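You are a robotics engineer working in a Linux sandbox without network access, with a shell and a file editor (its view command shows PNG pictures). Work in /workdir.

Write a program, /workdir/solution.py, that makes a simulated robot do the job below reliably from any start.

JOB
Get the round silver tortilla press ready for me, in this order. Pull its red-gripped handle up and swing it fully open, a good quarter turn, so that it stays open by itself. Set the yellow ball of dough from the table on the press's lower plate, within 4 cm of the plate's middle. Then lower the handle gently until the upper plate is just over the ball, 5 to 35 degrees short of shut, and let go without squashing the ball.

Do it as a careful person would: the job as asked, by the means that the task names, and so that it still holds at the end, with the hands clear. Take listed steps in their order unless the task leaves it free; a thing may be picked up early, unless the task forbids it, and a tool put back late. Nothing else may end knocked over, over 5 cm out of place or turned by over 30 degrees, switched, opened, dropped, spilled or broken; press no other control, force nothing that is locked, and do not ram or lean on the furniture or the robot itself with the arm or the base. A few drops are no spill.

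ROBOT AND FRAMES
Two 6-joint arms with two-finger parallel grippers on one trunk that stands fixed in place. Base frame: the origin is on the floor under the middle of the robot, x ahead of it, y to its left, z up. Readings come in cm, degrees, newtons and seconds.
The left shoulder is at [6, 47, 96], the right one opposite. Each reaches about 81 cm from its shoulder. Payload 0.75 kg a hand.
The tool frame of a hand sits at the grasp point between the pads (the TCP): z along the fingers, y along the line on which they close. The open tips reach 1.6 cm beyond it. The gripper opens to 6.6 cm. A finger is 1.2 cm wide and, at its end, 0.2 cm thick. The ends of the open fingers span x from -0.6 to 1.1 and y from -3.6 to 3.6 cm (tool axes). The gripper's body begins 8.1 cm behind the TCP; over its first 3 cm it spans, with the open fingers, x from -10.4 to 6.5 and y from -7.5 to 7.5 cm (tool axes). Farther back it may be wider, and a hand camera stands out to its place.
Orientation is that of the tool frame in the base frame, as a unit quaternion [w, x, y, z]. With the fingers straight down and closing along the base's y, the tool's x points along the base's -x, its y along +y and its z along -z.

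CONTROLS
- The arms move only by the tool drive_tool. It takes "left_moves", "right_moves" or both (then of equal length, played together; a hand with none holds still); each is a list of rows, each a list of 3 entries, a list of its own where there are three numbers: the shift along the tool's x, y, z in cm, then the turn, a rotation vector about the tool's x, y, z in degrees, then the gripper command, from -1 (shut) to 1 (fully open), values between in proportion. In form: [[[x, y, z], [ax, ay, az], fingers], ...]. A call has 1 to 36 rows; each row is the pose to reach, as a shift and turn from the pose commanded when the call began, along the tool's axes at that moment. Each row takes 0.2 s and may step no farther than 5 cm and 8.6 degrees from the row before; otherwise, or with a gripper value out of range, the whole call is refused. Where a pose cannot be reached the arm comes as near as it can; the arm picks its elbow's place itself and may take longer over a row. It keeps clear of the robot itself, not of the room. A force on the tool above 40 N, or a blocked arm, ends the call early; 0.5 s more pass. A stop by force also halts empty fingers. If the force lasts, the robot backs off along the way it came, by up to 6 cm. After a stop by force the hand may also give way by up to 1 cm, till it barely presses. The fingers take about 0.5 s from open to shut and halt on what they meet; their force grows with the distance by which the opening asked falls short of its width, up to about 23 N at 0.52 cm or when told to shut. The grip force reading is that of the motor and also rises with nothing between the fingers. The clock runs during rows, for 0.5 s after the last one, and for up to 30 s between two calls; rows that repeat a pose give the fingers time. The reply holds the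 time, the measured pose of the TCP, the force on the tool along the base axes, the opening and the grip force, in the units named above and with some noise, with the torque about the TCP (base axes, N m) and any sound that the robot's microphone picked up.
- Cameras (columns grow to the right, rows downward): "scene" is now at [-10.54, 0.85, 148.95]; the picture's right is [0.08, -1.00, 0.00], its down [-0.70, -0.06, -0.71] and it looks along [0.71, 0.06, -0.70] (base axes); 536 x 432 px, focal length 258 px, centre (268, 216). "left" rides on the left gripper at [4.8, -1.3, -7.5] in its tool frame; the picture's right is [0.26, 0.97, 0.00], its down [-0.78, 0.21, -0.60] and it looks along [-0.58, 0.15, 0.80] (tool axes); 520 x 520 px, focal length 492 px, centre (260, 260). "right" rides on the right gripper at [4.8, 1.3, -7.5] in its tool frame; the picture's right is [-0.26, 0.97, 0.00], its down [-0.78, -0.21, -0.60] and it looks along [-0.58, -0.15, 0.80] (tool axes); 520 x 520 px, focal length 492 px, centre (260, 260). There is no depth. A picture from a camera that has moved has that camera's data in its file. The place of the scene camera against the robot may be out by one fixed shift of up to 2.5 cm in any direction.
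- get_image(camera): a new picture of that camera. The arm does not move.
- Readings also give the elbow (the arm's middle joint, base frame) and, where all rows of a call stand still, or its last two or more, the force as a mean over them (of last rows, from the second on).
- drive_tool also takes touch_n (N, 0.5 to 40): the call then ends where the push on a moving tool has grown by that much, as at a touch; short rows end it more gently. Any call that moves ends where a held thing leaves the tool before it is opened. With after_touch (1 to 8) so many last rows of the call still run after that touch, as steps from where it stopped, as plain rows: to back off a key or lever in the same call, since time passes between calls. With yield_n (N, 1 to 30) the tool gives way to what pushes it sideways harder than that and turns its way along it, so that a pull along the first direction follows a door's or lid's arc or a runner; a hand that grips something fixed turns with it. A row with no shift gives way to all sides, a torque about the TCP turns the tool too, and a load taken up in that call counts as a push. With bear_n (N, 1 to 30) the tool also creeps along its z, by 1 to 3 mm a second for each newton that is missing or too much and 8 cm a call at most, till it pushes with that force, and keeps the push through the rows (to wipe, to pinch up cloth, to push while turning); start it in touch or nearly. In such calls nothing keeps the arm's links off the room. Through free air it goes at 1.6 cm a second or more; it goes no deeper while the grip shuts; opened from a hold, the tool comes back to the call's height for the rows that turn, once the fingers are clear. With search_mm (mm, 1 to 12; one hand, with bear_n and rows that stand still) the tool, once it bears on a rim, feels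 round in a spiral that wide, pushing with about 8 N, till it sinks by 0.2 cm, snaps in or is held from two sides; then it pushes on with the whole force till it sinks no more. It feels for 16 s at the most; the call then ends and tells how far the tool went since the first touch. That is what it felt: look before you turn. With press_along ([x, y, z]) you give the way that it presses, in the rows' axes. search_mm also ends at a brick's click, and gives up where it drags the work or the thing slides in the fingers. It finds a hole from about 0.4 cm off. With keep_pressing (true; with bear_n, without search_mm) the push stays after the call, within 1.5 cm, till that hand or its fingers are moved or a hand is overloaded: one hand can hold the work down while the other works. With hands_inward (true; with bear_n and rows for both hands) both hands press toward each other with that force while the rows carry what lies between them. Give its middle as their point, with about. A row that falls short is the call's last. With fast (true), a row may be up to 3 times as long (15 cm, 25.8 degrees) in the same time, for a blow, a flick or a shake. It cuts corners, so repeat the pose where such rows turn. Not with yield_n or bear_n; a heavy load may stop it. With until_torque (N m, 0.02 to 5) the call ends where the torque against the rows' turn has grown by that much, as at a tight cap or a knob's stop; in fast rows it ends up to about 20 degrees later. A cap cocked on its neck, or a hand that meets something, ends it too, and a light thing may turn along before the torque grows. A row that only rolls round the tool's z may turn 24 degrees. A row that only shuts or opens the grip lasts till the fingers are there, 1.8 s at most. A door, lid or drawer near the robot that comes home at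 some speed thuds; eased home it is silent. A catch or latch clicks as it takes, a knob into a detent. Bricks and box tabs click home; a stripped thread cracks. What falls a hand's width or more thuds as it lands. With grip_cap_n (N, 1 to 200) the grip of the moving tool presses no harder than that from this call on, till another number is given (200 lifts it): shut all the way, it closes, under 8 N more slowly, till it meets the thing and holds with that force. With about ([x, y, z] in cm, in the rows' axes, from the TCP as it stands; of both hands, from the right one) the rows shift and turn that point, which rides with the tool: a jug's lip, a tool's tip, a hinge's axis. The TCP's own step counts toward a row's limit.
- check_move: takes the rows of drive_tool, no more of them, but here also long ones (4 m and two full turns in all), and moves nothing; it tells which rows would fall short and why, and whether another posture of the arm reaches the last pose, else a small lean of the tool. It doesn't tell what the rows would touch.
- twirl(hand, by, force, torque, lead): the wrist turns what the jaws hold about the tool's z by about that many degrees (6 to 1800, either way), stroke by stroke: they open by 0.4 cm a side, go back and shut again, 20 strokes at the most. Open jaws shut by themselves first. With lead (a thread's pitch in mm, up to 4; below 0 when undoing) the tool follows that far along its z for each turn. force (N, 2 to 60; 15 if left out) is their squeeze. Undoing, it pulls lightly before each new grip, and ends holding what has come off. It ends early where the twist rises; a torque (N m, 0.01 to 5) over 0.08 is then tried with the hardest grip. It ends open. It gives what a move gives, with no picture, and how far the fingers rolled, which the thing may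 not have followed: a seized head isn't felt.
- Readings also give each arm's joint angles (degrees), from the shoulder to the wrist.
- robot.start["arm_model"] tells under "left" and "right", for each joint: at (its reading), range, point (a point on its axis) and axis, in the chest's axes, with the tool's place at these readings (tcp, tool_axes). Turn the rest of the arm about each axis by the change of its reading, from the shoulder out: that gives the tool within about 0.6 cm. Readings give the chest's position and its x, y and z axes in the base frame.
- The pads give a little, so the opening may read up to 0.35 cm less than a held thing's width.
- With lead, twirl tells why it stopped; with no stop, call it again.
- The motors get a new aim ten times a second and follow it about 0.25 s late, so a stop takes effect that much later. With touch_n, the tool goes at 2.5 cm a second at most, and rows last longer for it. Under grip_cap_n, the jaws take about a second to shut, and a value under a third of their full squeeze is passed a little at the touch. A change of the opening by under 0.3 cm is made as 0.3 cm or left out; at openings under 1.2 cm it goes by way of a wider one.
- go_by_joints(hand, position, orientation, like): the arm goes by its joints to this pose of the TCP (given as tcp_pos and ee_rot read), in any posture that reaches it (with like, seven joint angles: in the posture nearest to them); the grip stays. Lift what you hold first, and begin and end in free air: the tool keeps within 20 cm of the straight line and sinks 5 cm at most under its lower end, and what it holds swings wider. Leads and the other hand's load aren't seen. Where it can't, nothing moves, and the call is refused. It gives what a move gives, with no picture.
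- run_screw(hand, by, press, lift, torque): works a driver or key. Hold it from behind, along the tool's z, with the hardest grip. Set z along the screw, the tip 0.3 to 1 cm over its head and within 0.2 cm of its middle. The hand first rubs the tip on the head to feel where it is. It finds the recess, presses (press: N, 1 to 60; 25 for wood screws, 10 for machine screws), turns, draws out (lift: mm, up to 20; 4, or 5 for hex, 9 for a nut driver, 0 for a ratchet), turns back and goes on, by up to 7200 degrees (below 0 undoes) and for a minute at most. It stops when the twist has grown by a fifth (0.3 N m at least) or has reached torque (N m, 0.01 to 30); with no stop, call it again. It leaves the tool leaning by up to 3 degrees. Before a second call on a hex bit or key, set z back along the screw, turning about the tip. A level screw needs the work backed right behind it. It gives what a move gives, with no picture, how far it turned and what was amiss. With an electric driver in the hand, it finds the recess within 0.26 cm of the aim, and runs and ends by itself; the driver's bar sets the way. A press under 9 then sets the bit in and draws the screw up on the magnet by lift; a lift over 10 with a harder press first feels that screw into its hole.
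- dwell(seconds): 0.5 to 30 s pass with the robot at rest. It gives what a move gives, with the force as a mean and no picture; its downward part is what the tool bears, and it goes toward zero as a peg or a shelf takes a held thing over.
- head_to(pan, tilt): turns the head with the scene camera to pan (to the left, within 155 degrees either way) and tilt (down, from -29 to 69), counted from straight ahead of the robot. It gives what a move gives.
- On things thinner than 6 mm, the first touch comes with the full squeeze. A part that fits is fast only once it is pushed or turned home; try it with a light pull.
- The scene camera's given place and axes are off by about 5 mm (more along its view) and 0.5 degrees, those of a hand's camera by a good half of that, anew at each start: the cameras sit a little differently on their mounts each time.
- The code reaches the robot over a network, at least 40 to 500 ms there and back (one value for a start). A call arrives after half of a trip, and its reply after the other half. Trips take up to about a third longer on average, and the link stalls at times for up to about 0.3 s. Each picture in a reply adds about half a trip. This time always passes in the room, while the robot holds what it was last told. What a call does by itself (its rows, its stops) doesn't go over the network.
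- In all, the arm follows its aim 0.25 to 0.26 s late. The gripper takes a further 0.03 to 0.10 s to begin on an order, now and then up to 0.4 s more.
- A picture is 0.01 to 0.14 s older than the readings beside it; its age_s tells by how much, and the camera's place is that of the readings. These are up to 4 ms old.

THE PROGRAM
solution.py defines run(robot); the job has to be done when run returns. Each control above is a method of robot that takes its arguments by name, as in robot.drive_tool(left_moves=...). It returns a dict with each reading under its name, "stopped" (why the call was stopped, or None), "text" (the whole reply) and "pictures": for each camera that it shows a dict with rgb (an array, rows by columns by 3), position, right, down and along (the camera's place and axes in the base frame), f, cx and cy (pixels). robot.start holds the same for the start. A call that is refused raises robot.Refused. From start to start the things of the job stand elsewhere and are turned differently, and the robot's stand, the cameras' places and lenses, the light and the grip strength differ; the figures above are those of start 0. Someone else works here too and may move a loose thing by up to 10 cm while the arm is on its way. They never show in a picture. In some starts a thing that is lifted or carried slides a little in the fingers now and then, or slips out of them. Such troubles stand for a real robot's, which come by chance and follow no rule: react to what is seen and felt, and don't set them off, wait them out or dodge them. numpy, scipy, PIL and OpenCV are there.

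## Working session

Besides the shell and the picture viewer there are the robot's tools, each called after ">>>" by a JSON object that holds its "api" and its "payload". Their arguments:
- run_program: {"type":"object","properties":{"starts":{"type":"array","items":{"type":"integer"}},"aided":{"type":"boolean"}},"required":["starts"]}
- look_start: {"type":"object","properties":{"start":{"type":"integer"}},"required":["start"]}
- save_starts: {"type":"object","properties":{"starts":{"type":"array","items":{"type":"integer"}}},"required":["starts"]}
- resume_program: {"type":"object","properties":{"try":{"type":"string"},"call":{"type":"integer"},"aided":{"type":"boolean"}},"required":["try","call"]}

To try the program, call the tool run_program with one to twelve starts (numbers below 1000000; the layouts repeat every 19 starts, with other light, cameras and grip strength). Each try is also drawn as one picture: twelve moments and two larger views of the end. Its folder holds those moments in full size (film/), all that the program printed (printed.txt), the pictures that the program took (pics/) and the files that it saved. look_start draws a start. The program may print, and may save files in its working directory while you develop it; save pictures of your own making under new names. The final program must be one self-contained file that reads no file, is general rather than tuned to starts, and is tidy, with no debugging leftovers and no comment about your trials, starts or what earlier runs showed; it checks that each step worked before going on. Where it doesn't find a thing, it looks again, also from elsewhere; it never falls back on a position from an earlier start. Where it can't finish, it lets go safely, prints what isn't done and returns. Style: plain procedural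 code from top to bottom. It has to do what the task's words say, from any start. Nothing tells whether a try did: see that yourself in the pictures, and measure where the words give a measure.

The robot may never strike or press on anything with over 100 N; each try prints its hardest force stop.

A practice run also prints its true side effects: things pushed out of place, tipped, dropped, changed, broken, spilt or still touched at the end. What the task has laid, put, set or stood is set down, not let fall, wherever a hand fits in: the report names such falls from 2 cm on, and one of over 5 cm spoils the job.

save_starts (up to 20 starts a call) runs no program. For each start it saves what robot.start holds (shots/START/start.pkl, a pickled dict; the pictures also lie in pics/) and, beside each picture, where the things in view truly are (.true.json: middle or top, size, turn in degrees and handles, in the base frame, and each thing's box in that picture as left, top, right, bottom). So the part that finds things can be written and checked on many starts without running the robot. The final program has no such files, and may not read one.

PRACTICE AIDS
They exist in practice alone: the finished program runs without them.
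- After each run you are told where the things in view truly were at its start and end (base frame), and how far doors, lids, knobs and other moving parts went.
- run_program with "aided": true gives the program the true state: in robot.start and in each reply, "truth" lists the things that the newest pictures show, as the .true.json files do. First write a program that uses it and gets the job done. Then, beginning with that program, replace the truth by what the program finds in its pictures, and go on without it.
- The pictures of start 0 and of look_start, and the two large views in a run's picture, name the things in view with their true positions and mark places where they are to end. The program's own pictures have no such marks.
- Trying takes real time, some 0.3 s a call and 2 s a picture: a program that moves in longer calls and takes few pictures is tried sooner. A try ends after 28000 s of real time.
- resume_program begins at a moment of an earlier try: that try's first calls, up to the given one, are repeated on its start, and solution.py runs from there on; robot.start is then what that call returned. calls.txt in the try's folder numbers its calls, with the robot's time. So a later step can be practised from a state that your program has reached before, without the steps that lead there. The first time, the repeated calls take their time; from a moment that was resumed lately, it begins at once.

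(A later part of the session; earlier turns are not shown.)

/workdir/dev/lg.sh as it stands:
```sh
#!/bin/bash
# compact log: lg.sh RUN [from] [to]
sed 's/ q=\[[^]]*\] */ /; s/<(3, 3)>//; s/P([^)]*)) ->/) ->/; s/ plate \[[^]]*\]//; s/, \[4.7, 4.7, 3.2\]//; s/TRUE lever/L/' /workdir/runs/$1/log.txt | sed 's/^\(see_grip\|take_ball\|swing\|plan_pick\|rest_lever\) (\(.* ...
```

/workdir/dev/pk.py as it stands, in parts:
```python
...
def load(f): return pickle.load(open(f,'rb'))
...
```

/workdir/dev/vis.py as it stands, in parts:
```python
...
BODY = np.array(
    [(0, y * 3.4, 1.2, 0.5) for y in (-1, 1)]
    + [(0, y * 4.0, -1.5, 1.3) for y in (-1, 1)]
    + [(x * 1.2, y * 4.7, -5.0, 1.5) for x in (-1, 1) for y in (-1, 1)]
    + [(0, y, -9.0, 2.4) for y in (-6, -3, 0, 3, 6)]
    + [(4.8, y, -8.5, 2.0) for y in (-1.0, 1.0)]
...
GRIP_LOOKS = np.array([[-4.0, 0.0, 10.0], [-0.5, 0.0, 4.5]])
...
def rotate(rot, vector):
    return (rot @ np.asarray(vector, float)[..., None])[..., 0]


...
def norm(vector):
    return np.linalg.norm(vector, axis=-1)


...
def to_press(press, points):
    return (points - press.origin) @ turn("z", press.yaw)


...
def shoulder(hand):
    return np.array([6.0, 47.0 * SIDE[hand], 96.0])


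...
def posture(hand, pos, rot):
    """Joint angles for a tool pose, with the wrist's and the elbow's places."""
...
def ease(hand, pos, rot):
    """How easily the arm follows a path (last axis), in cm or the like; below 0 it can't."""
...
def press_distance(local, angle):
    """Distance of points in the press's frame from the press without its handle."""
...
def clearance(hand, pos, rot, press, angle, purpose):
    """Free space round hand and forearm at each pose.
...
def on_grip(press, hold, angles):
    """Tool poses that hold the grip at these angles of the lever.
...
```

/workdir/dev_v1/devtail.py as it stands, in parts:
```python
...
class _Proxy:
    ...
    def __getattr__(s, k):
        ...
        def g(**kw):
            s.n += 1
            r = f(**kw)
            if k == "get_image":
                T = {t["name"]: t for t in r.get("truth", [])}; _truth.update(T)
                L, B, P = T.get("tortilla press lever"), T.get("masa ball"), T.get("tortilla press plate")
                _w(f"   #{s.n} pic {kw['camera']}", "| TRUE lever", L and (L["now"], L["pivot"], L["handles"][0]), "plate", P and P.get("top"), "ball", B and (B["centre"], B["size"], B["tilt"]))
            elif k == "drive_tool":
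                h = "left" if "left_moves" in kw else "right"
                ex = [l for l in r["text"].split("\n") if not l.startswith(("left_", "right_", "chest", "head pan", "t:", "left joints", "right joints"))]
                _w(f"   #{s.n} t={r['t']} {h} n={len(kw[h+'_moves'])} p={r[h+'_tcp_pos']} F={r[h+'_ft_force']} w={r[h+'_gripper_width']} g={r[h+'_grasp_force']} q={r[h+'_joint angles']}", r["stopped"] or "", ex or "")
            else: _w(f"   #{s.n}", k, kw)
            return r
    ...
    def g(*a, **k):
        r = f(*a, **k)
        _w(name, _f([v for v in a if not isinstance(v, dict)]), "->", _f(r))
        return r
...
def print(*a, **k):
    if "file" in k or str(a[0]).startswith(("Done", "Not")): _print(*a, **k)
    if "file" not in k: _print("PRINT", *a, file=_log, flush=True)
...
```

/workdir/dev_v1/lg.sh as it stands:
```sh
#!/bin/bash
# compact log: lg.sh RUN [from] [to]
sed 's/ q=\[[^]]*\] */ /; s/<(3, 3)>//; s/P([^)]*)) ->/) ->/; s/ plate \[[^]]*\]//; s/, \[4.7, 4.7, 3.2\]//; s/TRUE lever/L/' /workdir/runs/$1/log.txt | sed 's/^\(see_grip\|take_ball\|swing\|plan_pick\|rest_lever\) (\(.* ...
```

```bash
cd /workdir/dev; ./lg.sh 011_start7 1 110 200
```

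```text
   #1 t=3.2 left n=12 p=[29.3, 44.98, 110.45] F=[11.5, -2.8, 6.7] w=6.59 g=0.0 
travel ( left [29.0, 45.0, 110.0]  ) -> True
   #2 head_to {'pan': 0, 'tilt': 52}
   #3 pic scene | L (-0.0, [38.0, -5.3, 80.0], [38.0, 21.0, 83.3]) ball ([41.9, -21.6, 77.6], 0)
find_press (None) -> P([37.45, 3.18, 76.0] yaw -0.4 ang 0.0 [0.6  0.88])
choose_stroke ( (105.00 86.00) 30) -> (right (52.50 -22.50 0.00 -2.50 0.00) 86.00)
   #4 t=11.1 right n=22 p=[37.66, -19.86, 103.97] F=[-8.0, -10.1, -3.4] w=6.59 g=0.0 
   #5 t=16.4 right n=22 p=[31.21, 12.23, 90.34] F=[-4.2, -21.8, 3.2] w=6.59 g=0.0 
   #6 t=18.2 right n=4 p=[29.93, 15.63, 88.97] F=[-3.4, -14.7, 4.8] w=6.59 g=0.1 
travel ( right [29.72, 16.02, 88.84]  ) -> True
   #7 pic right | L (-0.0, [38.0, -5.3, 80.0], [38.0, 21.0, 83.3]) ball ([41.9, -21.6, 77.6], 0)
see_grip ( right  3.00) -> [37.84, 19.3, 82.3]
   #8 t=21.2 right n=8 p=[34.92, 15.55, 83.69] F=[-5.8, -19.8, 6.9] w=6.59 g=0.1 
settle ( right [35.1, 15.64, 83.8]  0.50) -> True
   #9 pic right | L (-0.0, [38.0, -5.3, 80.0], [38.0, 21.0, 83.3]) ball ([41.9, -21.6, 77.6], 0)
see_grip ( right  1.00) -> [37.61, 19.29, 82.35]
   #10 t=23.6 right n=5 p=[38.41, 17.38, 81.41] F=[-8.6, -24.4, 7.6] w=6.59 g=0.0 
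settle ( right [38.33, 17.29, 81.45] ) -> True
   #11 pic right | L (-0.0, [38.0, -5.3, 80.0], [38.0, 21.0, 83.3]) ball ([41.9, -21.6, 77.6], 0)
see_grip ( right  1.00) -> [37.6, 19.3, 82.34]
   #12 t=27.0 right n=6 p=[38.49, 17.46, 81.48] F=[-4.7, -12.8, 5.5] w=1.94 g=19.6 
take_grip ( right (52.50 -22.50 0.00 -2.50 0.00)) -> P([37.51, 3.29, 75.05] yaw -0.4 ang 0.0 [])
   #13 t=28.5 right n=22 p=[38.36, 17.41, 82.12] F=[-8.3, -28.2, 6.0] w=1.94 g=19.9 stopped in row 3 (right hand): the force on the tool passed its limit at 40 N (the readings are from after the stop)
swing ( right  (52.50 -22.50 0.00 -2.50 0.00) 0.00 79.00 2.50) -> False
   #14 t=29.7 right n=2 p=[38.39, 17.39, 81.98] F=[-2.1, -12.0, 0.5] w=1.94 g=19.7 ['stops so far: 1, the hardest at 40 N']
   #15 t=32.2 right n=6 p=[38.4, 17.37, 82.0] F=[-3.3, -13.6, 2.3] w=6.55 g=0.1 ['stops so far: 1, the hardest at 40 N']
   #16 pic right | L (-0.0, [38.0, -5.3, 80.0], [37.9, 21.0, 83.3]) ball ([41.9, -21.6, 77.6], 0)
   #17 t=35.0 right n=7 p=[33.44, 13.89, 84.12] F=[6.8, 22.9, -10.2] w=6.55 g=0.0 ['stops so far: 1, the hardest at 40 N']
   #18 t=40.4 right n=22 p=[38.17, -14.48, 97.34] F=[9.5, 16.0, -0.7] w=6.55 g=0.1 ['stops so far: 1, the hardest at 40 N']
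   #19 t=45.6 right n=22 p=[30.66, -43.23, 109.38] F=[11.8, 3.4, 5.6] w=6.55 g=0.1 ['stops so far: 1, the hardest at 40 N']
   #20 t=47.2 right n=3 p=[29.18, -45.12, 110.36] F=[11.9, 1.5, 7.2] w=6.55 g=0.1 ['stops so far: 1, the hardest at 40 N']
travel ( right [29.0, -45.0, 110.0]  ) -> True
   #21 pic scene | L (-0.0, [38.0, -5.3, 80.0], [37.9, 21.0, 83.3]) ball ([41.9, -21.6, 77.6], 0)
find_press () -> P([37.41, 3.11, 76.0] yaw -0.2 ang 0.0 [0.59 0.91])
choose_stroke ( (105.00 86.00) 30) -> (right (52.50 -22.50 0.00 -2.50 0.00) 86.00)
   #22 t=53.4 right n=22 p=[35.42, -19.75, 101.87] F=[-9.3, -12.0, -3.9] w=6.55 g=0.0 ['stops so far: 1, the hardest at 40 N']
   #23 t=58.6 right n=22 p=[30.67, 12.5, 90.38] F=[-3.3, -22.1, 2.5] w=6.55 g=0.1 ['stops so far: 1, the hardest at 40 N']
   #24 t=60.3 right n=4 p=[29.97, 15.79, 89.0] F=[-4.5, -22.4, 3.7] w=6.55 g=0.1 ['stops so far: 1, the hardest at 40 N']
travel ( right [29.7, 16.05, 87.89]  ) -> True
   #25 pic right | L (-0.0, [38.0, -5.3, 80.0], [37.9, 21.0, 83.3]) ball ([41.9, -21.6, 77.6], 0)
see_grip ( right  3.00) -> [37.8, 19.29, 82.28]
   #26 t=63.3 right n=8 p=[34.77, 15.82, 83.84] F=[-5.7, -21.3, 6.4] w=6.55 g=0.1 ['stops so far: 1, the hardest at 40 N']
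settle ( right [35.07, 15.63, 83.78]  0.50) -> True
   #27 pic right | L (-0.0, [38.0, -5.3, 80.0], [37.9, 21.0, 83.3]) ball ([41.9, -21.6, 77.6], 0)
see_grip ( right  1.00) -> [37.54, 19.29, 82.33]
   #28 t=65.7 right n=5 p=[38.35, 17.4, 81.46] F=[-8.0, -24.5, 8.3] w=6.55 g=0.0 ['stops so far: 1, the hardest at 40 N']
settle ( right [38.27, 17.29, 81.42] ) -> True
   #29 pic right | L (-0.0, [38.0, -5.3, 80.0], [37.9, 21.0, 83.3]) ball ([41.9, -21.6, 77.6], 0)
see_grip ( right  1.00) -> [37.54, 19.28, 82.34]
   #30 t=68.8 right n=6 p=[38.4, 17.49, 81.51] F=[-4.4, -12.5, 5.8] w=1.94 g=20.2 ['stops so far: 1, the hardest at 40 N']
take_grip ( right (52.50 -22.50 0.00 -2.50 0.00)) -> P([37.5, 3.29, 75.03] yaw -0.2 ang 0.0 [])
   #31 t=74.0 right n=22 p=[37.94, 5.8, 99.21] F=[6.8, 20.1, -8.1] w=1.98 g=20.3 ['stops so far: 1, the hardest at 40 N']
   #32 t=76.9 right n=10 p=[38.1, -4.07, 101.76] F=[9.3, 15.1, -16.8] w=2.05 g=20.2 ['stops so far: 1, the hardest at 40 N']
swing ( right  (52.50 -22.50 0.00 -2.50 0.00) 0.00 79.00 2.50) -> True
   #33 pic scene | L (85.6, [38.0, -5.4, 80.0], [38.0, -6.7, 106.5]) ball None
find_press () -> P([36.82, 2.66, 76.0] yaw -1.0 ang 85.7 [0.61 0.99])
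   #34 t=79.4 right n=4 p=[38.12, -4.12, 101.74] F=[0.5, -1.7, -8.0] w=2.05 g=20.0 ['stops so far: 1, the hardest at 40 N']
   #35 t=81.5 right n=6 p=[38.16, -4.08, 101.66] F=[-0.2, 1.8, -4.8] w=6.59 g=0.0 ['stops so far: 1, the hardest at 40 N']
   #36 pic right | L (85.4, [38.0, -5.4, 80.0], [38.0, -6.6, 106.5]) ball None
   #37 t=84.5 right n=8 p=[33.08, -7.9, 99.38] F=[6.5, 10.2, -11.4] w=6.59 g=0.1 ['stops so far: 1, the hardest at 40 N']
   #38 t=89.9 right n=22 p=[35.07, -42.64, 104.52] F=[1.0, 0.7, -10.2] w=6.59 g=0.0 ['stops so far: 1, the hardest at 40 N']
   #39 t=93.7 right n=15 p=[28.96, -45.26, 109.79] F=[2.4, 0.9, -8.3] w=6.59 g=0.0 ['stops so far: 1, the hardest at 40 N']
travel ( right [29.0, -45.0, 110.0]  ) -> True
   #40 pic scene | L (85.4, [38.0, -5.4, 80.0], [38.0, -6.6, 106.5]) ball ([41.9, -21.6, 77.6], 0)
find_press () -> P([36.73, 2.63, 76.0] yaw -1.4 ang 85.2 [0.66 0.96])
choose_stroke ( (105.00) 30) -> (right (90.00 7.50 0.00 0.00 0.00) 105.00)
   #41 t=100.3 right n=22 p=[25.28, -21.57, 113.05] F=[-2.0, -9.6, -5.6] w=6.59 g=0.0 ['stops so far: 1, the hardest at 40 N']
   #42 t=103.6 right n=12 p=[27.68, -9.04, 111.52] F=[-0.2, -14.5, -2.6] w=6.59 g=0.1 ['stops so far: 1, the hardest at 40 N']
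travel ( right [28.14, -8.81, 110.63]  ) -> True
   #43 pic right | L (85.4, [38.0, -5.4, 80.0], [38.0, -6.6, 106.5]) ball ([41.9, -21.6, 77.6], 0)
see_grip ( right  3.00) -> [39.11, -4.43, 106.59]
choose_stroke ( (105.00) 30) -> (right (90.00 0.00 180.00 0.00 0.00) 105.00)
   #44 t=109.6 right n=22 p=[26.63, -4.9, 106.13] F=[-1.0, -14.6, 1.5] w=6.59 g=0.0 ['stops so far: 1, the hardest at 40 N']
   #45 t=112.7 right n=11 p=[29.86, -4.15, 103.86] F=[-2.8, -15.3, 2.0] w=6.59 g=0.1 ['stops so far: 1, the hardest at 40 N']
travel ( right [30.12, -3.89, 102.61]  ) -> True
   #46 pic right | L (85.4, [38.0, -5.4, 80.0], [38.0, -6.6, 106.5]) ball ([41.9, -21.6, 77.6], 0)
see_grip ( right  3.00) -> [38.84, -5.5, 107.72]
choose_stroke ( (105.00) 30) -> (right (90.00 0.00 180.00 0.00 0.00) 105.00)
   #47 t=114.9 right n=3 p=[29.82, -4.65, 103.52] F=[2.0, 16.9, -6.0] w=6.59 g=0.0 ['stops so far: 1, the hardest at 40 N']
travel ( right [29.85, -4.96, 103.73]  ) -> True
   #48 pic right | L (85.4, [38.0, -5.4, 80.0], [38.0, -6.6, 106.5]) ball ([41.9, -21.6, 77.6], 0)
see_grip ( right  3.00) -> [38.87, -5.47, 107.77]
   #49 t=117.8 right n=7 p=[35.14, -5.54, 106.84] F=[-0.6, 2.5, -7.9] w=6.59 g=0.0 ['stops so far: 1, the hardest at 40 N']
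   #50 t=118.8 right n=1 p=[35.35, -5.37, 107.29] F=[-1.4, 1.4, -8.2] w=6.59 g=0.0 ['stops so far: 1, the hardest at 40 N']
settle ( right [35.38, -5.34, 107.28]  0.50) -> True
   #51 pic right | L (85.4, [38.0, -5.4, 80.0], [38.0, -6.6, 106.5]) ball ([41.9, -21.6, 77.6], 0)
see_grip ( right  1.00) -> [38.65, -5.55, 108.04]
   #52 t=121.3 right n=5 p=[39.66, -5.81, 108.98] F=[-5.0, -8.9, -3.7] w=6.59 g=0.0 ['stops so far: 1, the hardest at 40 N']
   #53 t=122.5 right n=1 p=[39.71, -5.7, 108.83] F=[-4.0, -14.6, 0.5] w=6.59 g=0.0 ['stops so far: 1, the hardest at 40 N']
   #54 t=123.5 right n=1 p=[39.7, -5.53, 108.37] F=[0.6, -4.8, 3.0] w=6.59 g=0.1 ['stops so far: 1, the hardest at 40 N']
   #55 t=124.6 right n=1 p=[39.71, -5.52, 108.25] F=[1.3, 1.2, 5.2] w=6.59 g=0.1 ['stops so far: 1, the hardest at 40 N']
settle ( right [39.65, -5.58, 108.04] ) -> True
   #56 pic right | L (85.4, [38.0, -5.4, 80.0], [38.0, -6.6, 106.5]) ball ([41.9, -21.6, 77.6], 0)
see_grip ( right  1.00) -> [37.99, -5.48, 107.28]
   #57 t=127.4 right n=6 p=[39.72, -5.51, 108.15] F=[1.5, -0.9, 3.9] w=1.76 g=19.8 ['stops so far: 1, the hardest at 40 N']
take_grip ( right (90.00 0.00 180.00 0.00 0.00)) -> P([38.92, 5.84, 77.55] yaw -1.4 ang 85.2 [])
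   #58 t=129.4 right n=6 p=[39.8, -11.27, 107.25] F=[9.5, 15.5, 1.6] w=1.73 g=20.1 ['stops so far: 1, the hardest at 40 N']
swing ( right  (90.00 0.00 180.00 0.00 0.00) 85.21 98.00 2.50) -> True
   #59 pic scene | L (97.6, [38.0, -5.4, 80.0], [38.0, -12.2, 105.7]) ball None
find_press () -> P([36.85, 3.16, 76.0] yaw -0.5 ang 98.1 [0.59 0.39])
   #60 t=132.4 right n=6 p=[39.82, -13.48, 106.56] F=[12.7, 13.3, 1.2] w=1.73 g=20.3 ['stops so far: 1, the hardest at 40 N']
swing ( right  (90.00 0.00 180.00 0.00 0.00) 98.00 103.00 1.00) -> True
   #61 pic scene | L (102.5, [38.0, -5.4, 80.0], [38.0, -14.3, 105.0]) ball None
find_press () -> P([36.86, 3.16, 76.0] yaw 0.7 ang 103.8 [0.62 0.36])
   #62 t=134.5 right n=2 p=[39.82, -13.61, 106.53] F=[3.0, -0.7, -1.7] w=1.73 g=19.9 ['stops so far: 1, the hardest at 40 N']
   #63 t=137.4 right n=6 p=[39.78, -13.61, 106.57] F=[0.9, -1.8, -4.7] w=6.59 g=0.1 ['stops so far: 1, the hardest at 40 N']
   #64 pic right | L (105.0, [38.0, -5.4, 80.0], [38.0, -15.4, 104.6]) ball None
   #65 t=140.3 right n=7 p=[32.83, -12.89, 106.71] F=[4.5, 15.8, -4.0] w=6.59 g=0.1 ['stops so far: 1, the hardest at 40 N']
   #66 t=145.8 right n=22 p=[32.36, -32.94, 111.4] F=[10.5, 6.3, 6.3] w=6.59 g=0.0 ['stops so far: 1, the hardest at 40 N']
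   #67 t=147.8 right n=6 p=[29.25, -45.05, 110.27] F=[12.6, 1.5, 6.5] w=6.59 g=0.0 ['stops so far: 1, the hardest at 40 N']
```

```bash
cd /workdir/dev; cat > t_plan3.py <<'EOF'
from vis import *
import pickle
s=pickle.load(open('../shots/0/start.pkl','rb'));print([j['range'] for j in s['arm_model']['right']['joints']] if 'joints' in s['arm_model']['right'] else s['arm_model']['right'])
np.set_printoptions(suppress=True,linewidth=200,precision=1)
def parts(hand,pos,rot,press,angle):
    pts=pos+BODY[:,:3]@rot.T;l=to_press(press,pts);g=np.minimum(l[:,2],press_distance(l,angle))-BODY[:,3];i=g.argmin();return g[i].round(1),BODY[i,:3].tolist(),l[i].round(0).tolist()
H=np.array(list(itertools.product(np.arange(15,91,2.5),np.arange(-50,31,2.5),(0,180),(-3,-1.5,0,1.5,3),(0,))))
for px,py in [(33,0),(38,0),(38,5),(43,0),(43,-5),(48,-5)]:
  p=SimpleNamespace(origin=np.array([px,py,76.]),yaw=0.,angle=0.)
  for roll in (0,180):
   for end in (0,105):
    h=H[H[:,2]==roll];angles=np.r_[0,0,np.linspace(0,end,8)];backs=np.vstack([GRIP_LOOKS,np.zeros((8,3))])
    pos,rot=on_grip(p,h,angles);pos=pos-rotate(rot,backs)
    e=ease('right',pos,rot);f=np.min([clearance('right',pos[:,i],rot[:,i],p,a,'handle') for i,a in enumerate(angles)],0)
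    i=np.argmax(np.minimum(e,f-1.2));J,w,_=posture('right',pos[i],rot[i])
    print(px,py,end,h[i],'e %.1f f %.1f'%(e[i],f[i]),parts('right',pos[i,2],rot[i,2],p,0),'J',J[2],J[-1],'w',norm(w-shoulder('right'))[[0,2]])
EOF
python3 t_plan3.py
```

```text
{'at': [59.99, 21.39, 0.0, 38.55, 0.08, 120.74, 59.85], 'range': [[-175.0, 175.0], [-104.0, 70.0], [0.0, 0.0], [2.0, 178.0], [-175.0, 175.0], [-105.0, 126.0], [-175.0, 175.0]], 'point': [[6.0, -47.0, -4.81], [6.0, -47.0, 0.0], [6.0, -47.0, 0.0], [14.24, -32.72, 25.76], [22.9, -17.74, 35.78], [27.23, -10.24, 40.79], [27.16, -10.34, 30.32]], 'axis': [[0.0, 0.0, 1.0], [-0.866, 0.5001, 0.0], [0.0, 0.0, 0.0], [-0.866, 0.5001, 0.0], [0.4328, 0.7494, 0.501], [-0.8663, 0.4995, 0.0012], [-0.0069, -0.0097, -0.9999]], 'slides': [False, False, False, False, False, False, False], 'tcp': [27.1, -10.43, 20.82], 'tool_axes': [[-1.0, -0.0024, 0.0061], [-0.0025, 1.0, -0.0096], [-0.0061, -0.0097, -0.9999]]}
33 0 0 [ 15.  -20.    0.   -1.5   0. ] e 1.8 f 3.2 (np.float64(3.2), [-9.2, 0.0, -11.5], [-2.0, 1.0, 11.0]) J [ 66.8  55.9  51.3  -2.8  39.9 157. ] [ 66.8  55.9  51.3  -2.8  39.9 157. ] w [56.1 56.9]
33 0 105 [ 15. -10.   0.  -3.   0.] e 0.3 f 2.7 (np.float64(2.7), [0.0, -3.4, 1.2], [-3.0, 14.0, 4.0]) J [ 67.6  59.2  42.7  -7.8  54.6 160.7] [ 30.2  25.6 140.4 142.8 112.7  17.5] w [59.5 58.3]
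33 0 0 [ 30.  -25.  180.    1.5   0. ] e 2.5 f 3.6 (np.float64(3.6), [4.8, 1.0, -8.5], [-3.0, 9.0, 10.0]) J [ 71.2  58.6  50.  -29.1  31.4  -3.6] [ 71.2  58.6  50.  -29.1  31.4  -3.6] w [48.  57.2]
33 0 105 [ 15. -10. 180.  -3.   0.] e 0.7 f 2.7 (np.float64(2.7), [0.0, 3.4, 1.2], [-3.0, 14.0, 4.0]) J [ 67.6  59.2  42.7  -7.8  54.6 -19.3] [  30.2   25.6  140.4  142.8  112.7 -162.5] w [52.1 58.3]
38 0 0 [ 15. -20.   0.  -3.   0.] e 2.0 f 3.0 (np.float64(3.0), [-9.2, 0.0, -11.5], [-2.0, -0.0, 11.0]) J [ 61.7  58.6  46.4   1.5  42.  149.4] [ 61.7  58.6  46.4   1.5  42.  149.4] w [56.7 57.8]
38 0 105 [ 52.5 -17.5   0.   -1.5   0. ] e 1.2 f 2.4 (np.float64(2.4), [-9.2, 0.0, -11.5], [-6.0, 2.0, 9.0]) J [  71.9   62.    51.2  -68.    40.1 -157.3] [  48.1   21.4  139.3 -162.5  102.7   15.9] w [54.7 57. ]
38 0 0 [ 42.5 -20.  180.    0.    0. ] e 1.8 f 3.0 (np.float64(3.0), [4.8, 1.0, -8.5], [-4.0, 8.0, 9.0]) J [ 69.9  62.8  45.1 -47.8  36.5   6. ] [ 69.9  62.8  45.1 -47.8  36.5   6. ] w [48.7 58. ]
38 0 105 [ 15.  -22.5 180.   -1.5   0. ] e 1.2 f 2.9 (np.float64(2.9), [4.8, 1.0, -8.5], [-2.0, 7.0, 10.0]) J [ 62.   61.2  41.7   3.   42.  -31.4] [  28.5   33.   127.7  147.8  120.4 -156.5] w [50.7 58.5]
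38 5 0 [ 27.5 -25.    0.   -3.    0. ] e 0.1 f 1.4 (np.float64(1.4), [-9.2, 0.0, -11.5], [-3.0, -0.0, 10.0]) J [ 66.2  68.3  31.2 -15.   38.5 160.5] [ 66.2  68.3  31.2 -15.   38.5 160.5] w [56.7 59.7]
38 5 105 [ 20.  -27.5   0.   -3.    0. ] e -0.1 f 1.2 (np.float64(1.2), [-9.2, 0.0, -11.5], [-2.0, -1.0, 9.0]) J [ 64.   68.9  29.2  -1.1  40.1 151.2] [ 40.2  39.5 119.7 164.1 120.2  21.5] w [56.9 59.9]
38 5 0 [ 32.5 -25.  180.   -3.    0. ] e 0.5 f 1.6 (np.float64(1.6), [4.8, 1.0, -8.5], [-3.0, 5.0, 9.0]) J [ 67.4  67.1  35.2 -24.8  35.1 -12.4] [ 67.4  67.1  35.2 -24.8  35.1 -12.4] w [49.9 59.3]
38 5 105 [ 17.5 -30.  180.   -3.    0. ] e 0.2 f 1.5 (np.float64(1.5), [4.8, 1.0, -8.5], [-2.0, 5.0, 9.0]) J [ 63.   67.7  32.1   5.1  37.4 -33.2] [  39.9   41.2  117.3  162.7  122.8 -157.7] w [50.7 59.6]
43 0 0 [ 27.5 -20.    0.   -3.    0. ] e 1.2 f 2.5 (np.float64(2.5), [-9.2, 0.0, -11.5], [-3.0, -0.0, 11.0]) J [ 60.6  62.8  40.8 -13.6  37.9 155.8] [ 60.6  62.8  40.8 -13.6  37.9 155.8] w [56.2 58.6]
43 0 105 [ 20.  -22.5   0.   -3.    0. ] e 0.8 f 2.3 (np.float64(2.3), [-9.2, 0.0, -11.5], [-2.0, -0.0, 10.0]) J [ 58.3  63.9  37.6   0.4  41.  145.7] [ 27.3  37.9 119.1 152.5 115.4  26.4] w [56.8 59. ]
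43 0 0 [ 35.  -17.5 180.   -3.    0. ] e 1.4 f 2.4 (np.float64(2.4), [0.0, 3.4, 1.2], [-2.0, 14.0, 3.0]) J [ 62.9  62.9  42.3 -28.9  37.4 -12.5] [ 62.9  62.9  42.3 -28.9  37.4 -12.5] w [49.6 58.4]
43 0 105 [ 17.5 -25.  180.   -3.    0. ] e 1.0 f 2.2 (np.float64(2.2), [4.8, 1.0, -8.5], [-2.0, 5.0, 10.0]) J [ 57.2  63.3  39.2   6.7  39.4 -39. ] [  27.2   39.8  116.7  151.6  118.2 -152.8] w [50.7 58.8]
43 -5 0 [ 20.  -17.5   0.   -1.5   0. ] e 2.6 f 3.6 (np.float64(3.6), [0.0, -3.4, 1.2], [-2.0, 16.0, 4.0]) J [ 57.4  56.7  49.9  -3.1  40.  147.7] [ 57.4  56.7  49.9  -3.1  40.  147.7] w [56.  57.2]
43 -5 105 [ 15.  -20.    0.   -1.5   0. ] e 2.2 f 3.2 (np.float64(3.2), [-9.2, 0.0, -11.5], [-2.0, 1.0, 11.0]) J [ 55.6  57.2  48.8   6.5  41.5 140.6] [ 16.1  33.7 122.6 138.4 117.4  30.1] w [56.2 57.4]
43 -5 0 [ 47.5 -25.  180.    3.    0. ] e 2.9 f 3.6 (np.float64(3.6), [0.0, 3.4, 1.2], [-1.0, 21.0, 4.0]) J [ 64.6  60.2  52.8 -62.8  25.4  16.1] [ 64.6  60.2  52.8 -62.8  25.4  16.1] w [46.6 56.7]
43 -5 105 [ 17.5 -22.5 180.    0.    0. ] e 2.1 f 3.4 (np.float64(3.4), [4.8, 1.0, -8.5], [-2.0, 8.0, 11.0]) J [ 56.6  58.4  47.1   5.2  38.4 -38.5] [  16.7   31.7  124.2  142.7  117.8 -149. ] w [50.  57.7]
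48 -5 0 [ 22.5 -20.    0.   -3.    0. ] e 1.9 f 2.7 (np.float64(2.7), [-9.2, 0.0, -11.5], [-3.0, -0.0, 11.0]) J [ 52.5  59.7  45.7   0.6  37.7 140. ] [ 52.5  59.7  45.7   0.6  37.7 140. ] w [55.6 57.9]
48 -5 105 [ 22.5 -20.    0.   -3.    0. ] e 1.8 f 2.7 (np.float64(2.7), [-9.2, 0.0, -11.5], [-3.0, -0.0, 11.0]) J [ 52.5  59.7  45.7   0.6  37.7 140. ] [ 16.8  38.2 115.1 146.4 111.1  32. ] w [55.6 57.9]
48 -5 0 [ 47.5 -17.5 180.    0.    0. ] e 1.8 f 3.0 (np.float64(3.0), [0.0, 3.4, 1.2], [-1.0, 17.0, 4.0]) J [ 60.4  63.5  45.2 -51.2  31.9   1.8] [ 60.4  63.5  45.2 -51.2  31.9   1.8] w [48.4 58. ]
48 -5 105 [ 20. -20. 180.  -3.   0.] e 1.5 f 2.7 (np.float64(2.7), [4.8, 1.0, -8.5], [-3.0, 5.0, 10.0]) J [ 52.   60.8  42.9   3.9  40.9 -42.1] [  16.2   38.9  113.6  143.9  111.9 -147.2] w [50.8 58.3]
```

```bash
cd /workdir/runs; for r in 010_start0 011_start7 011_start18; do echo == $r; grep -n "PRINT ride\|TRUE" $r/log.txt | tail -24 | sed 's/TRUE lever//' | cut -c1-200; done; ls 011_start7; cat 011_start7/printed.txt | tail
```

```text
== 010_start0
135:PRINT ride 45.8 [-0.01 -1.77  1.  ] 1.0
137:   #77 pic right |  (40.5, [43.0, -10.4, 80.0], [42.8, 7.5, 99.6]) plate [42.9, -0.1, 78.8] ball ([44.8, -0.5, 80.4], [4.7, 4.7, 3.2], 0)
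139:PRINT ride 42.8 [-0.09 -1.86  0.82] 1.0
141:   #79 pic right |  (43.2, [43.0, -10.4, 80.0], [42.8, 6.5, 100.4]) plate [42.9, -0.1, 78.8] ball ([44.8, -0.5, 80.4], [4.7, 4.7, 3.2], 0)
143:PRINT ride 39.8 [-0.09 -2.27  0.18] 1.0
145:   #81 pic right |  (36.4, [43.0, -10.4, 80.0], [42.8, 8.8, 98.3]) plate [42.9, -0.1, 78.8] ball ([44.8, -0.5, 80.4], [4.7, 4.7, 3.2], 0)
147:PRINT ride 36.8 [-0.08 -1.93  0.46] 1.0
149:   #83 pic right |  (32.9, [43.0, -10.4, 80.0], [42.8, 9.9, 97.1]) plate [42.9, -0.1, 78.8] ball ([44.8, -0.5, 80.4], [4.7, 4.7, 3.2], 0)
151:PRINT ride 33.8 [-0.08 -1.88  0.59] 1.0
153:   #85 pic right |  (29.8, [43.0, -10.4, 80.0], [42.8, 10.8, 96.0]) plate [42.9, -0.1, 78.8] ball ([44.8, -0.5, 80.4], [4.7, 4.7, 3.2], 0)
155:PRINT ride 30.8 [-0.06 -1.9   0.6 ] 1.0
157:   #87 pic right |  (27.7, [43.0, -10.4, 80.0], [42.8, 11.3, 95.2]) plate [42.9, -0.1, 78.8] ball ([44.8, -0.5, 80.4], [4.7, 4.7, 3.2], 0)
159:PRINT ride 27.8 [-0.09 -1.96  0.58] 1.0
161:   #89 pic right |  (24.7, [43.0, -10.4, 80.0], [42.8, 12.1, 94.0]) plate [42.9, -0.1, 78.8] ball ([44.8, -0.5, 80.4], [4.7, 4.7, 3.2], 0)
163:PRINT ride 24.8 [-0.07 -1.92  0.6 ] 1.0
165:   #91 pic right |  (22.1, [43.0, -10.4, 80.0], [42.8, 12.7, 93.0]) plate [42.9, -0.1, 78.8] ball ([44.8, -0.5, 80.4], [4.7, 4.7, 3.2], 0)
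167:PRINT ride 21.8 [-0.09 -1.96  0.64] 1.0
169:   #93 pic right |  (18.9, [43.0, -10.4, 80.0], [42.8, 13.4, 91.7]) plate [42.9, -0.1, 78.8] ball ([44.8, -0.5, 80.4], [4.7, 4.7, 3.2], 0)
171:PRINT ride 18.8 [-0.08 -1.96  0.62] 1.0
173:   #95 pic right |  (17.6, [43.0, -10.4, 80.0], [42.8, 13.7, 91.1]) plate [42.9, -0.1, 78.8] ball ([44.8, -0.5, 80.3], [4.7, 4.7, 3.2], 0)
175:PRINT ride 15.8 [-0.04 -1.95  0.3 ] 1.0
177:   #97 pic right |  (17.6, [43.0, -10.4, 80.0], [42.8, 13.7, 91.1]) plate [42.9, -0.1, 78.8] ball ([44.8, -0.5, 80.3], [4.7, 4.7, 3.2], 0)
179:PRINT ride 12.8 [ 0.04 -0.44 -0.29] 1.0
186:   #102 pic scene |  (17.5, [43.0, -10.4, 80.0], [42.8, 13.7, 91.1]) plate [42.9, -0.1, 78.8] ball None
== 011_start7
174:   #101 pic right |  (105.0, [38.0, -5.4, 80.0], [38.0, -15.4, 104.6]) plate [37.9, 4.9, 78.8] ball ([38.5, 5.7, 80.4], [4.7, 4.7, 3.2], 0)
178:   #103 pic right |  (105.0, [38.0, -5.4, 80.0], [38.0, -15.4, 104.6]) plate [37.9, 4.9, 78.8] ball ([38.5, 5.7, 80.4], [4.7, 4.7, 3.2], 0)
184:   #107 pic right |  (105.0, [38.0, -5.4, 80.0], [38.0, -15.4, 104.6]) plate [37.9, 4.9, 78.8] ball ([38.5, 5.7, 80.4], [4.7, 4.7, 3.2], 0)
192:   #112 pic right |  (36.5, [37.9, -5.4, 80.0], [37.8, 13.8, 98.3]) plate [37.9, 4.9, 78.8] ball ([38.5, 5.7, 80.4], [4.7, 4.7, 3.2], 0)
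194:PRINT ride 37.8 -0.55 0.24
196:   #114 pic right |  (33.6, [37.9, -5.4, 80.0], [37.8, 14.6, 97.3]) plate [37.9, 4.9, 78.8] ball ([38.5, 5.7, 80.4], [4.7, 4.7, 3.2], 0)
198:PRINT ride 34.8 -0.58 -0.39
200:   #116 pic right |  (30.7, [37.9, -5.4, 80.0], [37.8, 15.5, 96.3]) plate [37.9, 4.9, 78.8] ball ([38.5, 5.7, 80.4], [4.7, 4.7, 3.2], 0)
202:PRINT ride 31.8 -0.72 -0.66
204:   #118 pic right |  (27.7, [37.9, -5.4, 80.0], [37.8, 16.3, 95.2]) plate [37.9, 4.9, 78.8] ball ([38.5, 5.7, 80.4], [4.7, 4.7, 3.2], 0)
206:PRINT ride 28.8 -0.89 -0.51
208:   #120 pic right |  (24.3, [37.9, -5.4, 80.0], [37.8, 17.2, 93.9]) plate [37.9, 4.9, 78.8] ball ([38.5, 5.7, 80.4], [4.7, 4.7, 3.2], 0)
210:PRINT ride 25.8 -0.65 -1.54
212:   #122 pic right |  (22.0, [37.9, -5.4, 80.0], [37.8, 17.7, 92.9]) plate [37.9, 4.9, 78.8] ball ([38.5, 5.7, 80.4], [4.7, 4.7, 3.2], 0)
214:PRINT ride 22.8 -0.93 -0.54
216:   #124 pic right |  (18.3, [37.9, -5.4, 80.0], [37.8, 18.5, 91.4]) plate [37.9, 4.9, 78.8] ball ([38.5, 5.7, 80.4], [4.7, 4.7, 3.2], 0)
218:PRINT ride 19.8 -0.56 -1.49
220:   #126 pic right |  (16.0, [37.9, -5.4, 80.0], [37.8, 18.9, 90.4]) plate [37.9, 4.9, 78.8] ball ([38.5, 5.7, 80.4], [4.7, 4.7, 3.2], 0)
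222:PRINT ride 16.8 -0.9 -0.57
224:   #128 pic right |  (15.5, [37.9, -5.4, 80.0], [37.8, 19.0, 90.2]) plate [37.9, 4.9, 78.8] ball ([38.5, 5.7, 80.4], [4.7, 4.7, 3.2], 0)
226:PRINT ride 13.8 0.04 -1.91
228:   #130 pic right |  (15.5, [37.9, -5.4, 80.0], [37.8, 19.0, 90.2]) plate [37.9, 4.9, 78.8] ball ([38.5, 5.7, 80.4], [4.7, 4.7, 3.2], 0)
230:PRINT ride 10.8 1.15 -2.48
237:   #135 pic scene |  (15.5, [37.9, -5.4, 80.0], [37.8, 19.0, 90.2]) plate [37.9, 4.9, 78.8] ball None
== 011_start18
198:   #105 pic right |  (105.0, [42.8, -15.4, 80.0], [42.7, -25.4, 104.6]) plate [42.9, -5.1, 78.8] ball ([43.2, -4.6, 80.3], [4.7, 4.7, 3.2], 0)
203:   #108 pic right |  (105.0, [42.8, -15.4, 80.0], [42.7, -25.4, 104.6]) plate [42.9, -5.1, 78.8] ball ([43.2, -4.6, 80.3], [4.7, 4.7, 3.2], 0)
207:   #110 pic right |  (105.0, [42.8, -15.4, 80.0], [42.7, -25.4, 104.6]) plate [42.9, -5.1, 78.8] ball ([43.2, -4.6, 80.3], [4.7, 4.7, 3.2], 0)
215:   #115 pic right |  (35.3, [42.7, -15.4, 80.0], [43.0, 4.2, 97.9]) plate [42.9, -5.1, 78.8] ball ([43.2, -4.6, 80.3], [4.7, 4.7, 3.2], 0)
217:PRINT ride 38.0 -0.53 -0.85
219:   #117 pic right |  (32.3, [42.7, -15.4, 80.0], [43.0, 5.1, 96.9]) plate [42.9, -5.1, 78.8] ball ([43.2, -4.6, 80.3], [4.7, 4.7, 3.2], 0)
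221:PRINT ride 35.0 -0.54 -1.25
223:   #119 pic right |  (29.6, [42.7, -15.4, 80.0], [43.0, 5.9, 95.9]) plate [42.9, -5.1, 78.8] ball ([43.2, -4.6, 80.3], [4.7, 4.7, 3.2], 0)
225:PRINT ride 32.0 -0.4 -1.65
227:   #121 pic right |  (26.3, [42.7, -15.4, 80.0], [43.0, 6.7, 94.7]) plate [42.9, -5.1, 78.8] ball ([43.2, -4.6, 80.3], [4.7, 4.7, 3.2], 0)
229:PRINT ride 29.0 -0.33 -1.15
231:   #123 pic right |  (23.1, [42.7, -15.4, 80.0], [43.0, 7.5, 93.4]) plate [42.9, -5.1, 78.8] ball ([43.2, -4.6, 80.3], [4.7, 4.7, 3.2], 0)
233:PRINT ride 26.0 -0.33 -1.1
235:   #125 pic right |  (20.2, [42.7, -15.4, 80.0], [43.0, 8.2, 92.2]) plate [42.9, -5.1, 78.8] ball ([43.2, -4.6, 80.3], [4.7, 4.7, 3.2], 0)
237:PRINT ride 23.0 -0.49 -0.51
239:   #127 pic right |  (16.7, [42.7, -15.4, 80.0], [43.0, 8.9, 90.7]) plate [42.9, -5.1, 78.8] ball ([43.2, -4.6, 80.3], [4.7, 4.7, 3.2], 0)
241:PRINT ride 20.0 -0.54 -0.39
243:   #129 pic right |  (15.2, [42.7, -15.4, 80.0], [43.0, 9.1, 90.1]) plate [42.9, -5.1, 78.8] ball ([43.2, -4.5, 80.3], [4.7, 4.7, 3.2], 0)
245:PRINT ride 17.0 -0.25 -1.25
247:   #131 pic right |  (15.2, [42.7, -15.4, 80.0], [43.0, 9.1, 90.1]) plate [42.9, -5.1, 78.8] ball ([43.2, -4.5, 80.3], [4.7, 4.7, 3.2], 0)
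249:PRINT ride 14.0 0.91 -1.71
251:   #133 pic right |  (15.2, [42.7, -15.4, 80.0], [43.0, 9.1, 90.1]) plate [42.9, -5.1, 78.8] ball ([43.2, -4.5, 80.3], [4.7, 4.7, 3.2], 0)
253:PRINT ride 11.0 2.22 -1.86
259:   #137 pic scene |  (14.9, [42.7, -15.4, 80.0], [43.0, 9.2, 90.0]) plate [42.8, -5.1, 78.8] ball None
calls.txt
film
film.png
find_ball_069.pkl
find_ball_095.pkl
find_press_003.pkl
find_press_021.pkl
find_press_033.pkl
find_press_040.pkl
find_press_059.pkl
find_press_061.pkl
find_press_068.pkl
find_press_069.pkl
find_press_095.pkl
find_press_096.pkl
find_press_135.pkl
locate_ball_071.pkl
locate_ball_075.pkl
locate_ball_078.pkl
locate_ball_081.pkl
locate_ball_084.pkl
locate_grip_007.pkl
locate_grip_009.pkl
locate_grip_011.pkl
locate_grip_025.pkl
locate_grip_027.pkl
locate_grip_029.pkl
locate_grip_043.pkl
locate_grip_046.pkl
locate_grip_048.pkl
locate_grip_051.pkl
locate_grip_056.pkl
locate_grip_099.pkl
locate_grip_101.pkl
locate_grip_103.pkl
locate_grip_107.pkl
locate_grip_112.pkl
locate_grip_114.pkl
locate_grip_116.pkl
locate_grip_118.pkl
locate_grip_120.pkl
locate_grip_122.pkl
locate_grip_124.pkl
locate_grip_126.pkl
locate_grip_128.pkl
locate_grip_130.pkl
log.txt
pics
printed.txt
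solution.py
Done: the ball is on the plate and the handle is lowered onto it.
```

```bash
cd /workdir/runs; ls 011_start7/film 011_start7/pics | head -80; python3 - <<'EOF'
import json
T=json.load(open('/workdir/shots/0/pics/000_scene.true.json'))['things']
for t in T:
    if 'press' in t['name'] or 'ball' in t['name']: print(t)
EOF
```

```text
011_start7/film:
00_0s.png
01_22s.png
02_40s.png
03_59s.png
04_85s.png
05_100s.png
06_130s.png
07_148s.png
08_170s.png
09_200s.png
10_240s.png
11_271s.png

011_start7/pics:
000_left.json
000_left.png
000_right.json
000_right.png
000_scene.json
000_scene.png
003_scene.json
003_scene.png
009_right.json
009_right.png
011_right.json
011_right.png
014_right.json
014_right.png
021_right.json
021_right.png
028_scene.json
028_scene.png
034_right.json
034_right.png
036_right.json
036_right.png
039_right.json
039_right.png
044_scene.json
044_scene.png
047_right.json
047_right.png
053_scene.json
053_scene.png
057_right.json
057_right.png
061_right.json
061_right.png
063_right.json
063_right.png
067_right.json
067_right.png
073_right.json
073_right.png
076_scene.json
076_scene.png
078_scene.json
078_scene.png
081_right.json
081_right.png
087_scene.json
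087_scene.png
088_scene.json
088_scene.png
090_right.json
090_right.png
095_right.json
095_right.png
098_right.json
098_right.png
102_right.json
102_right.png
106_right.json
106_right.png
112_right.json
112_right.png
118_scene.json
118_scene.png
119_scene.json
{'name': 'tortilla press lever', 'centre': [43.0, 1.6, 80.6], 'handles': [[43.0, 16.0, 83.3]], 'moves': 'turns', 'axis': [1.0, 0.0, 0.0], 'pivot': [43.0, -10.3, 80.0], 'now': -0.0, 'shut_open': [0.0, 105.0], 'box': [215, 227, 311, 270]}
{'name': 'masa ball', 'centre': [50.5, -34.7, 77.6], 'size': [4.7, 4.7, 3.2], 'yaw': 137.0, 'tilt': 0, 'foot_top_z': [76.0, 79.2], 'box': [369, 234, 383, 248]}
{'name': 'tortilla press plate', 'top': [43.0, 0.0, 78.8], 'size': [11.9, 11.9], 'yaw': -180.0}
{'name': 'tortilla press', 'centre': [43.0, -0.2, 79.5], 'size': [17.0, 25.2, 7.0], 'yaw': -180.0, 'tilt': 0, 'foot_top_z': [76.0, 83.0], 'box': [236, 231, 316, 277]}
```

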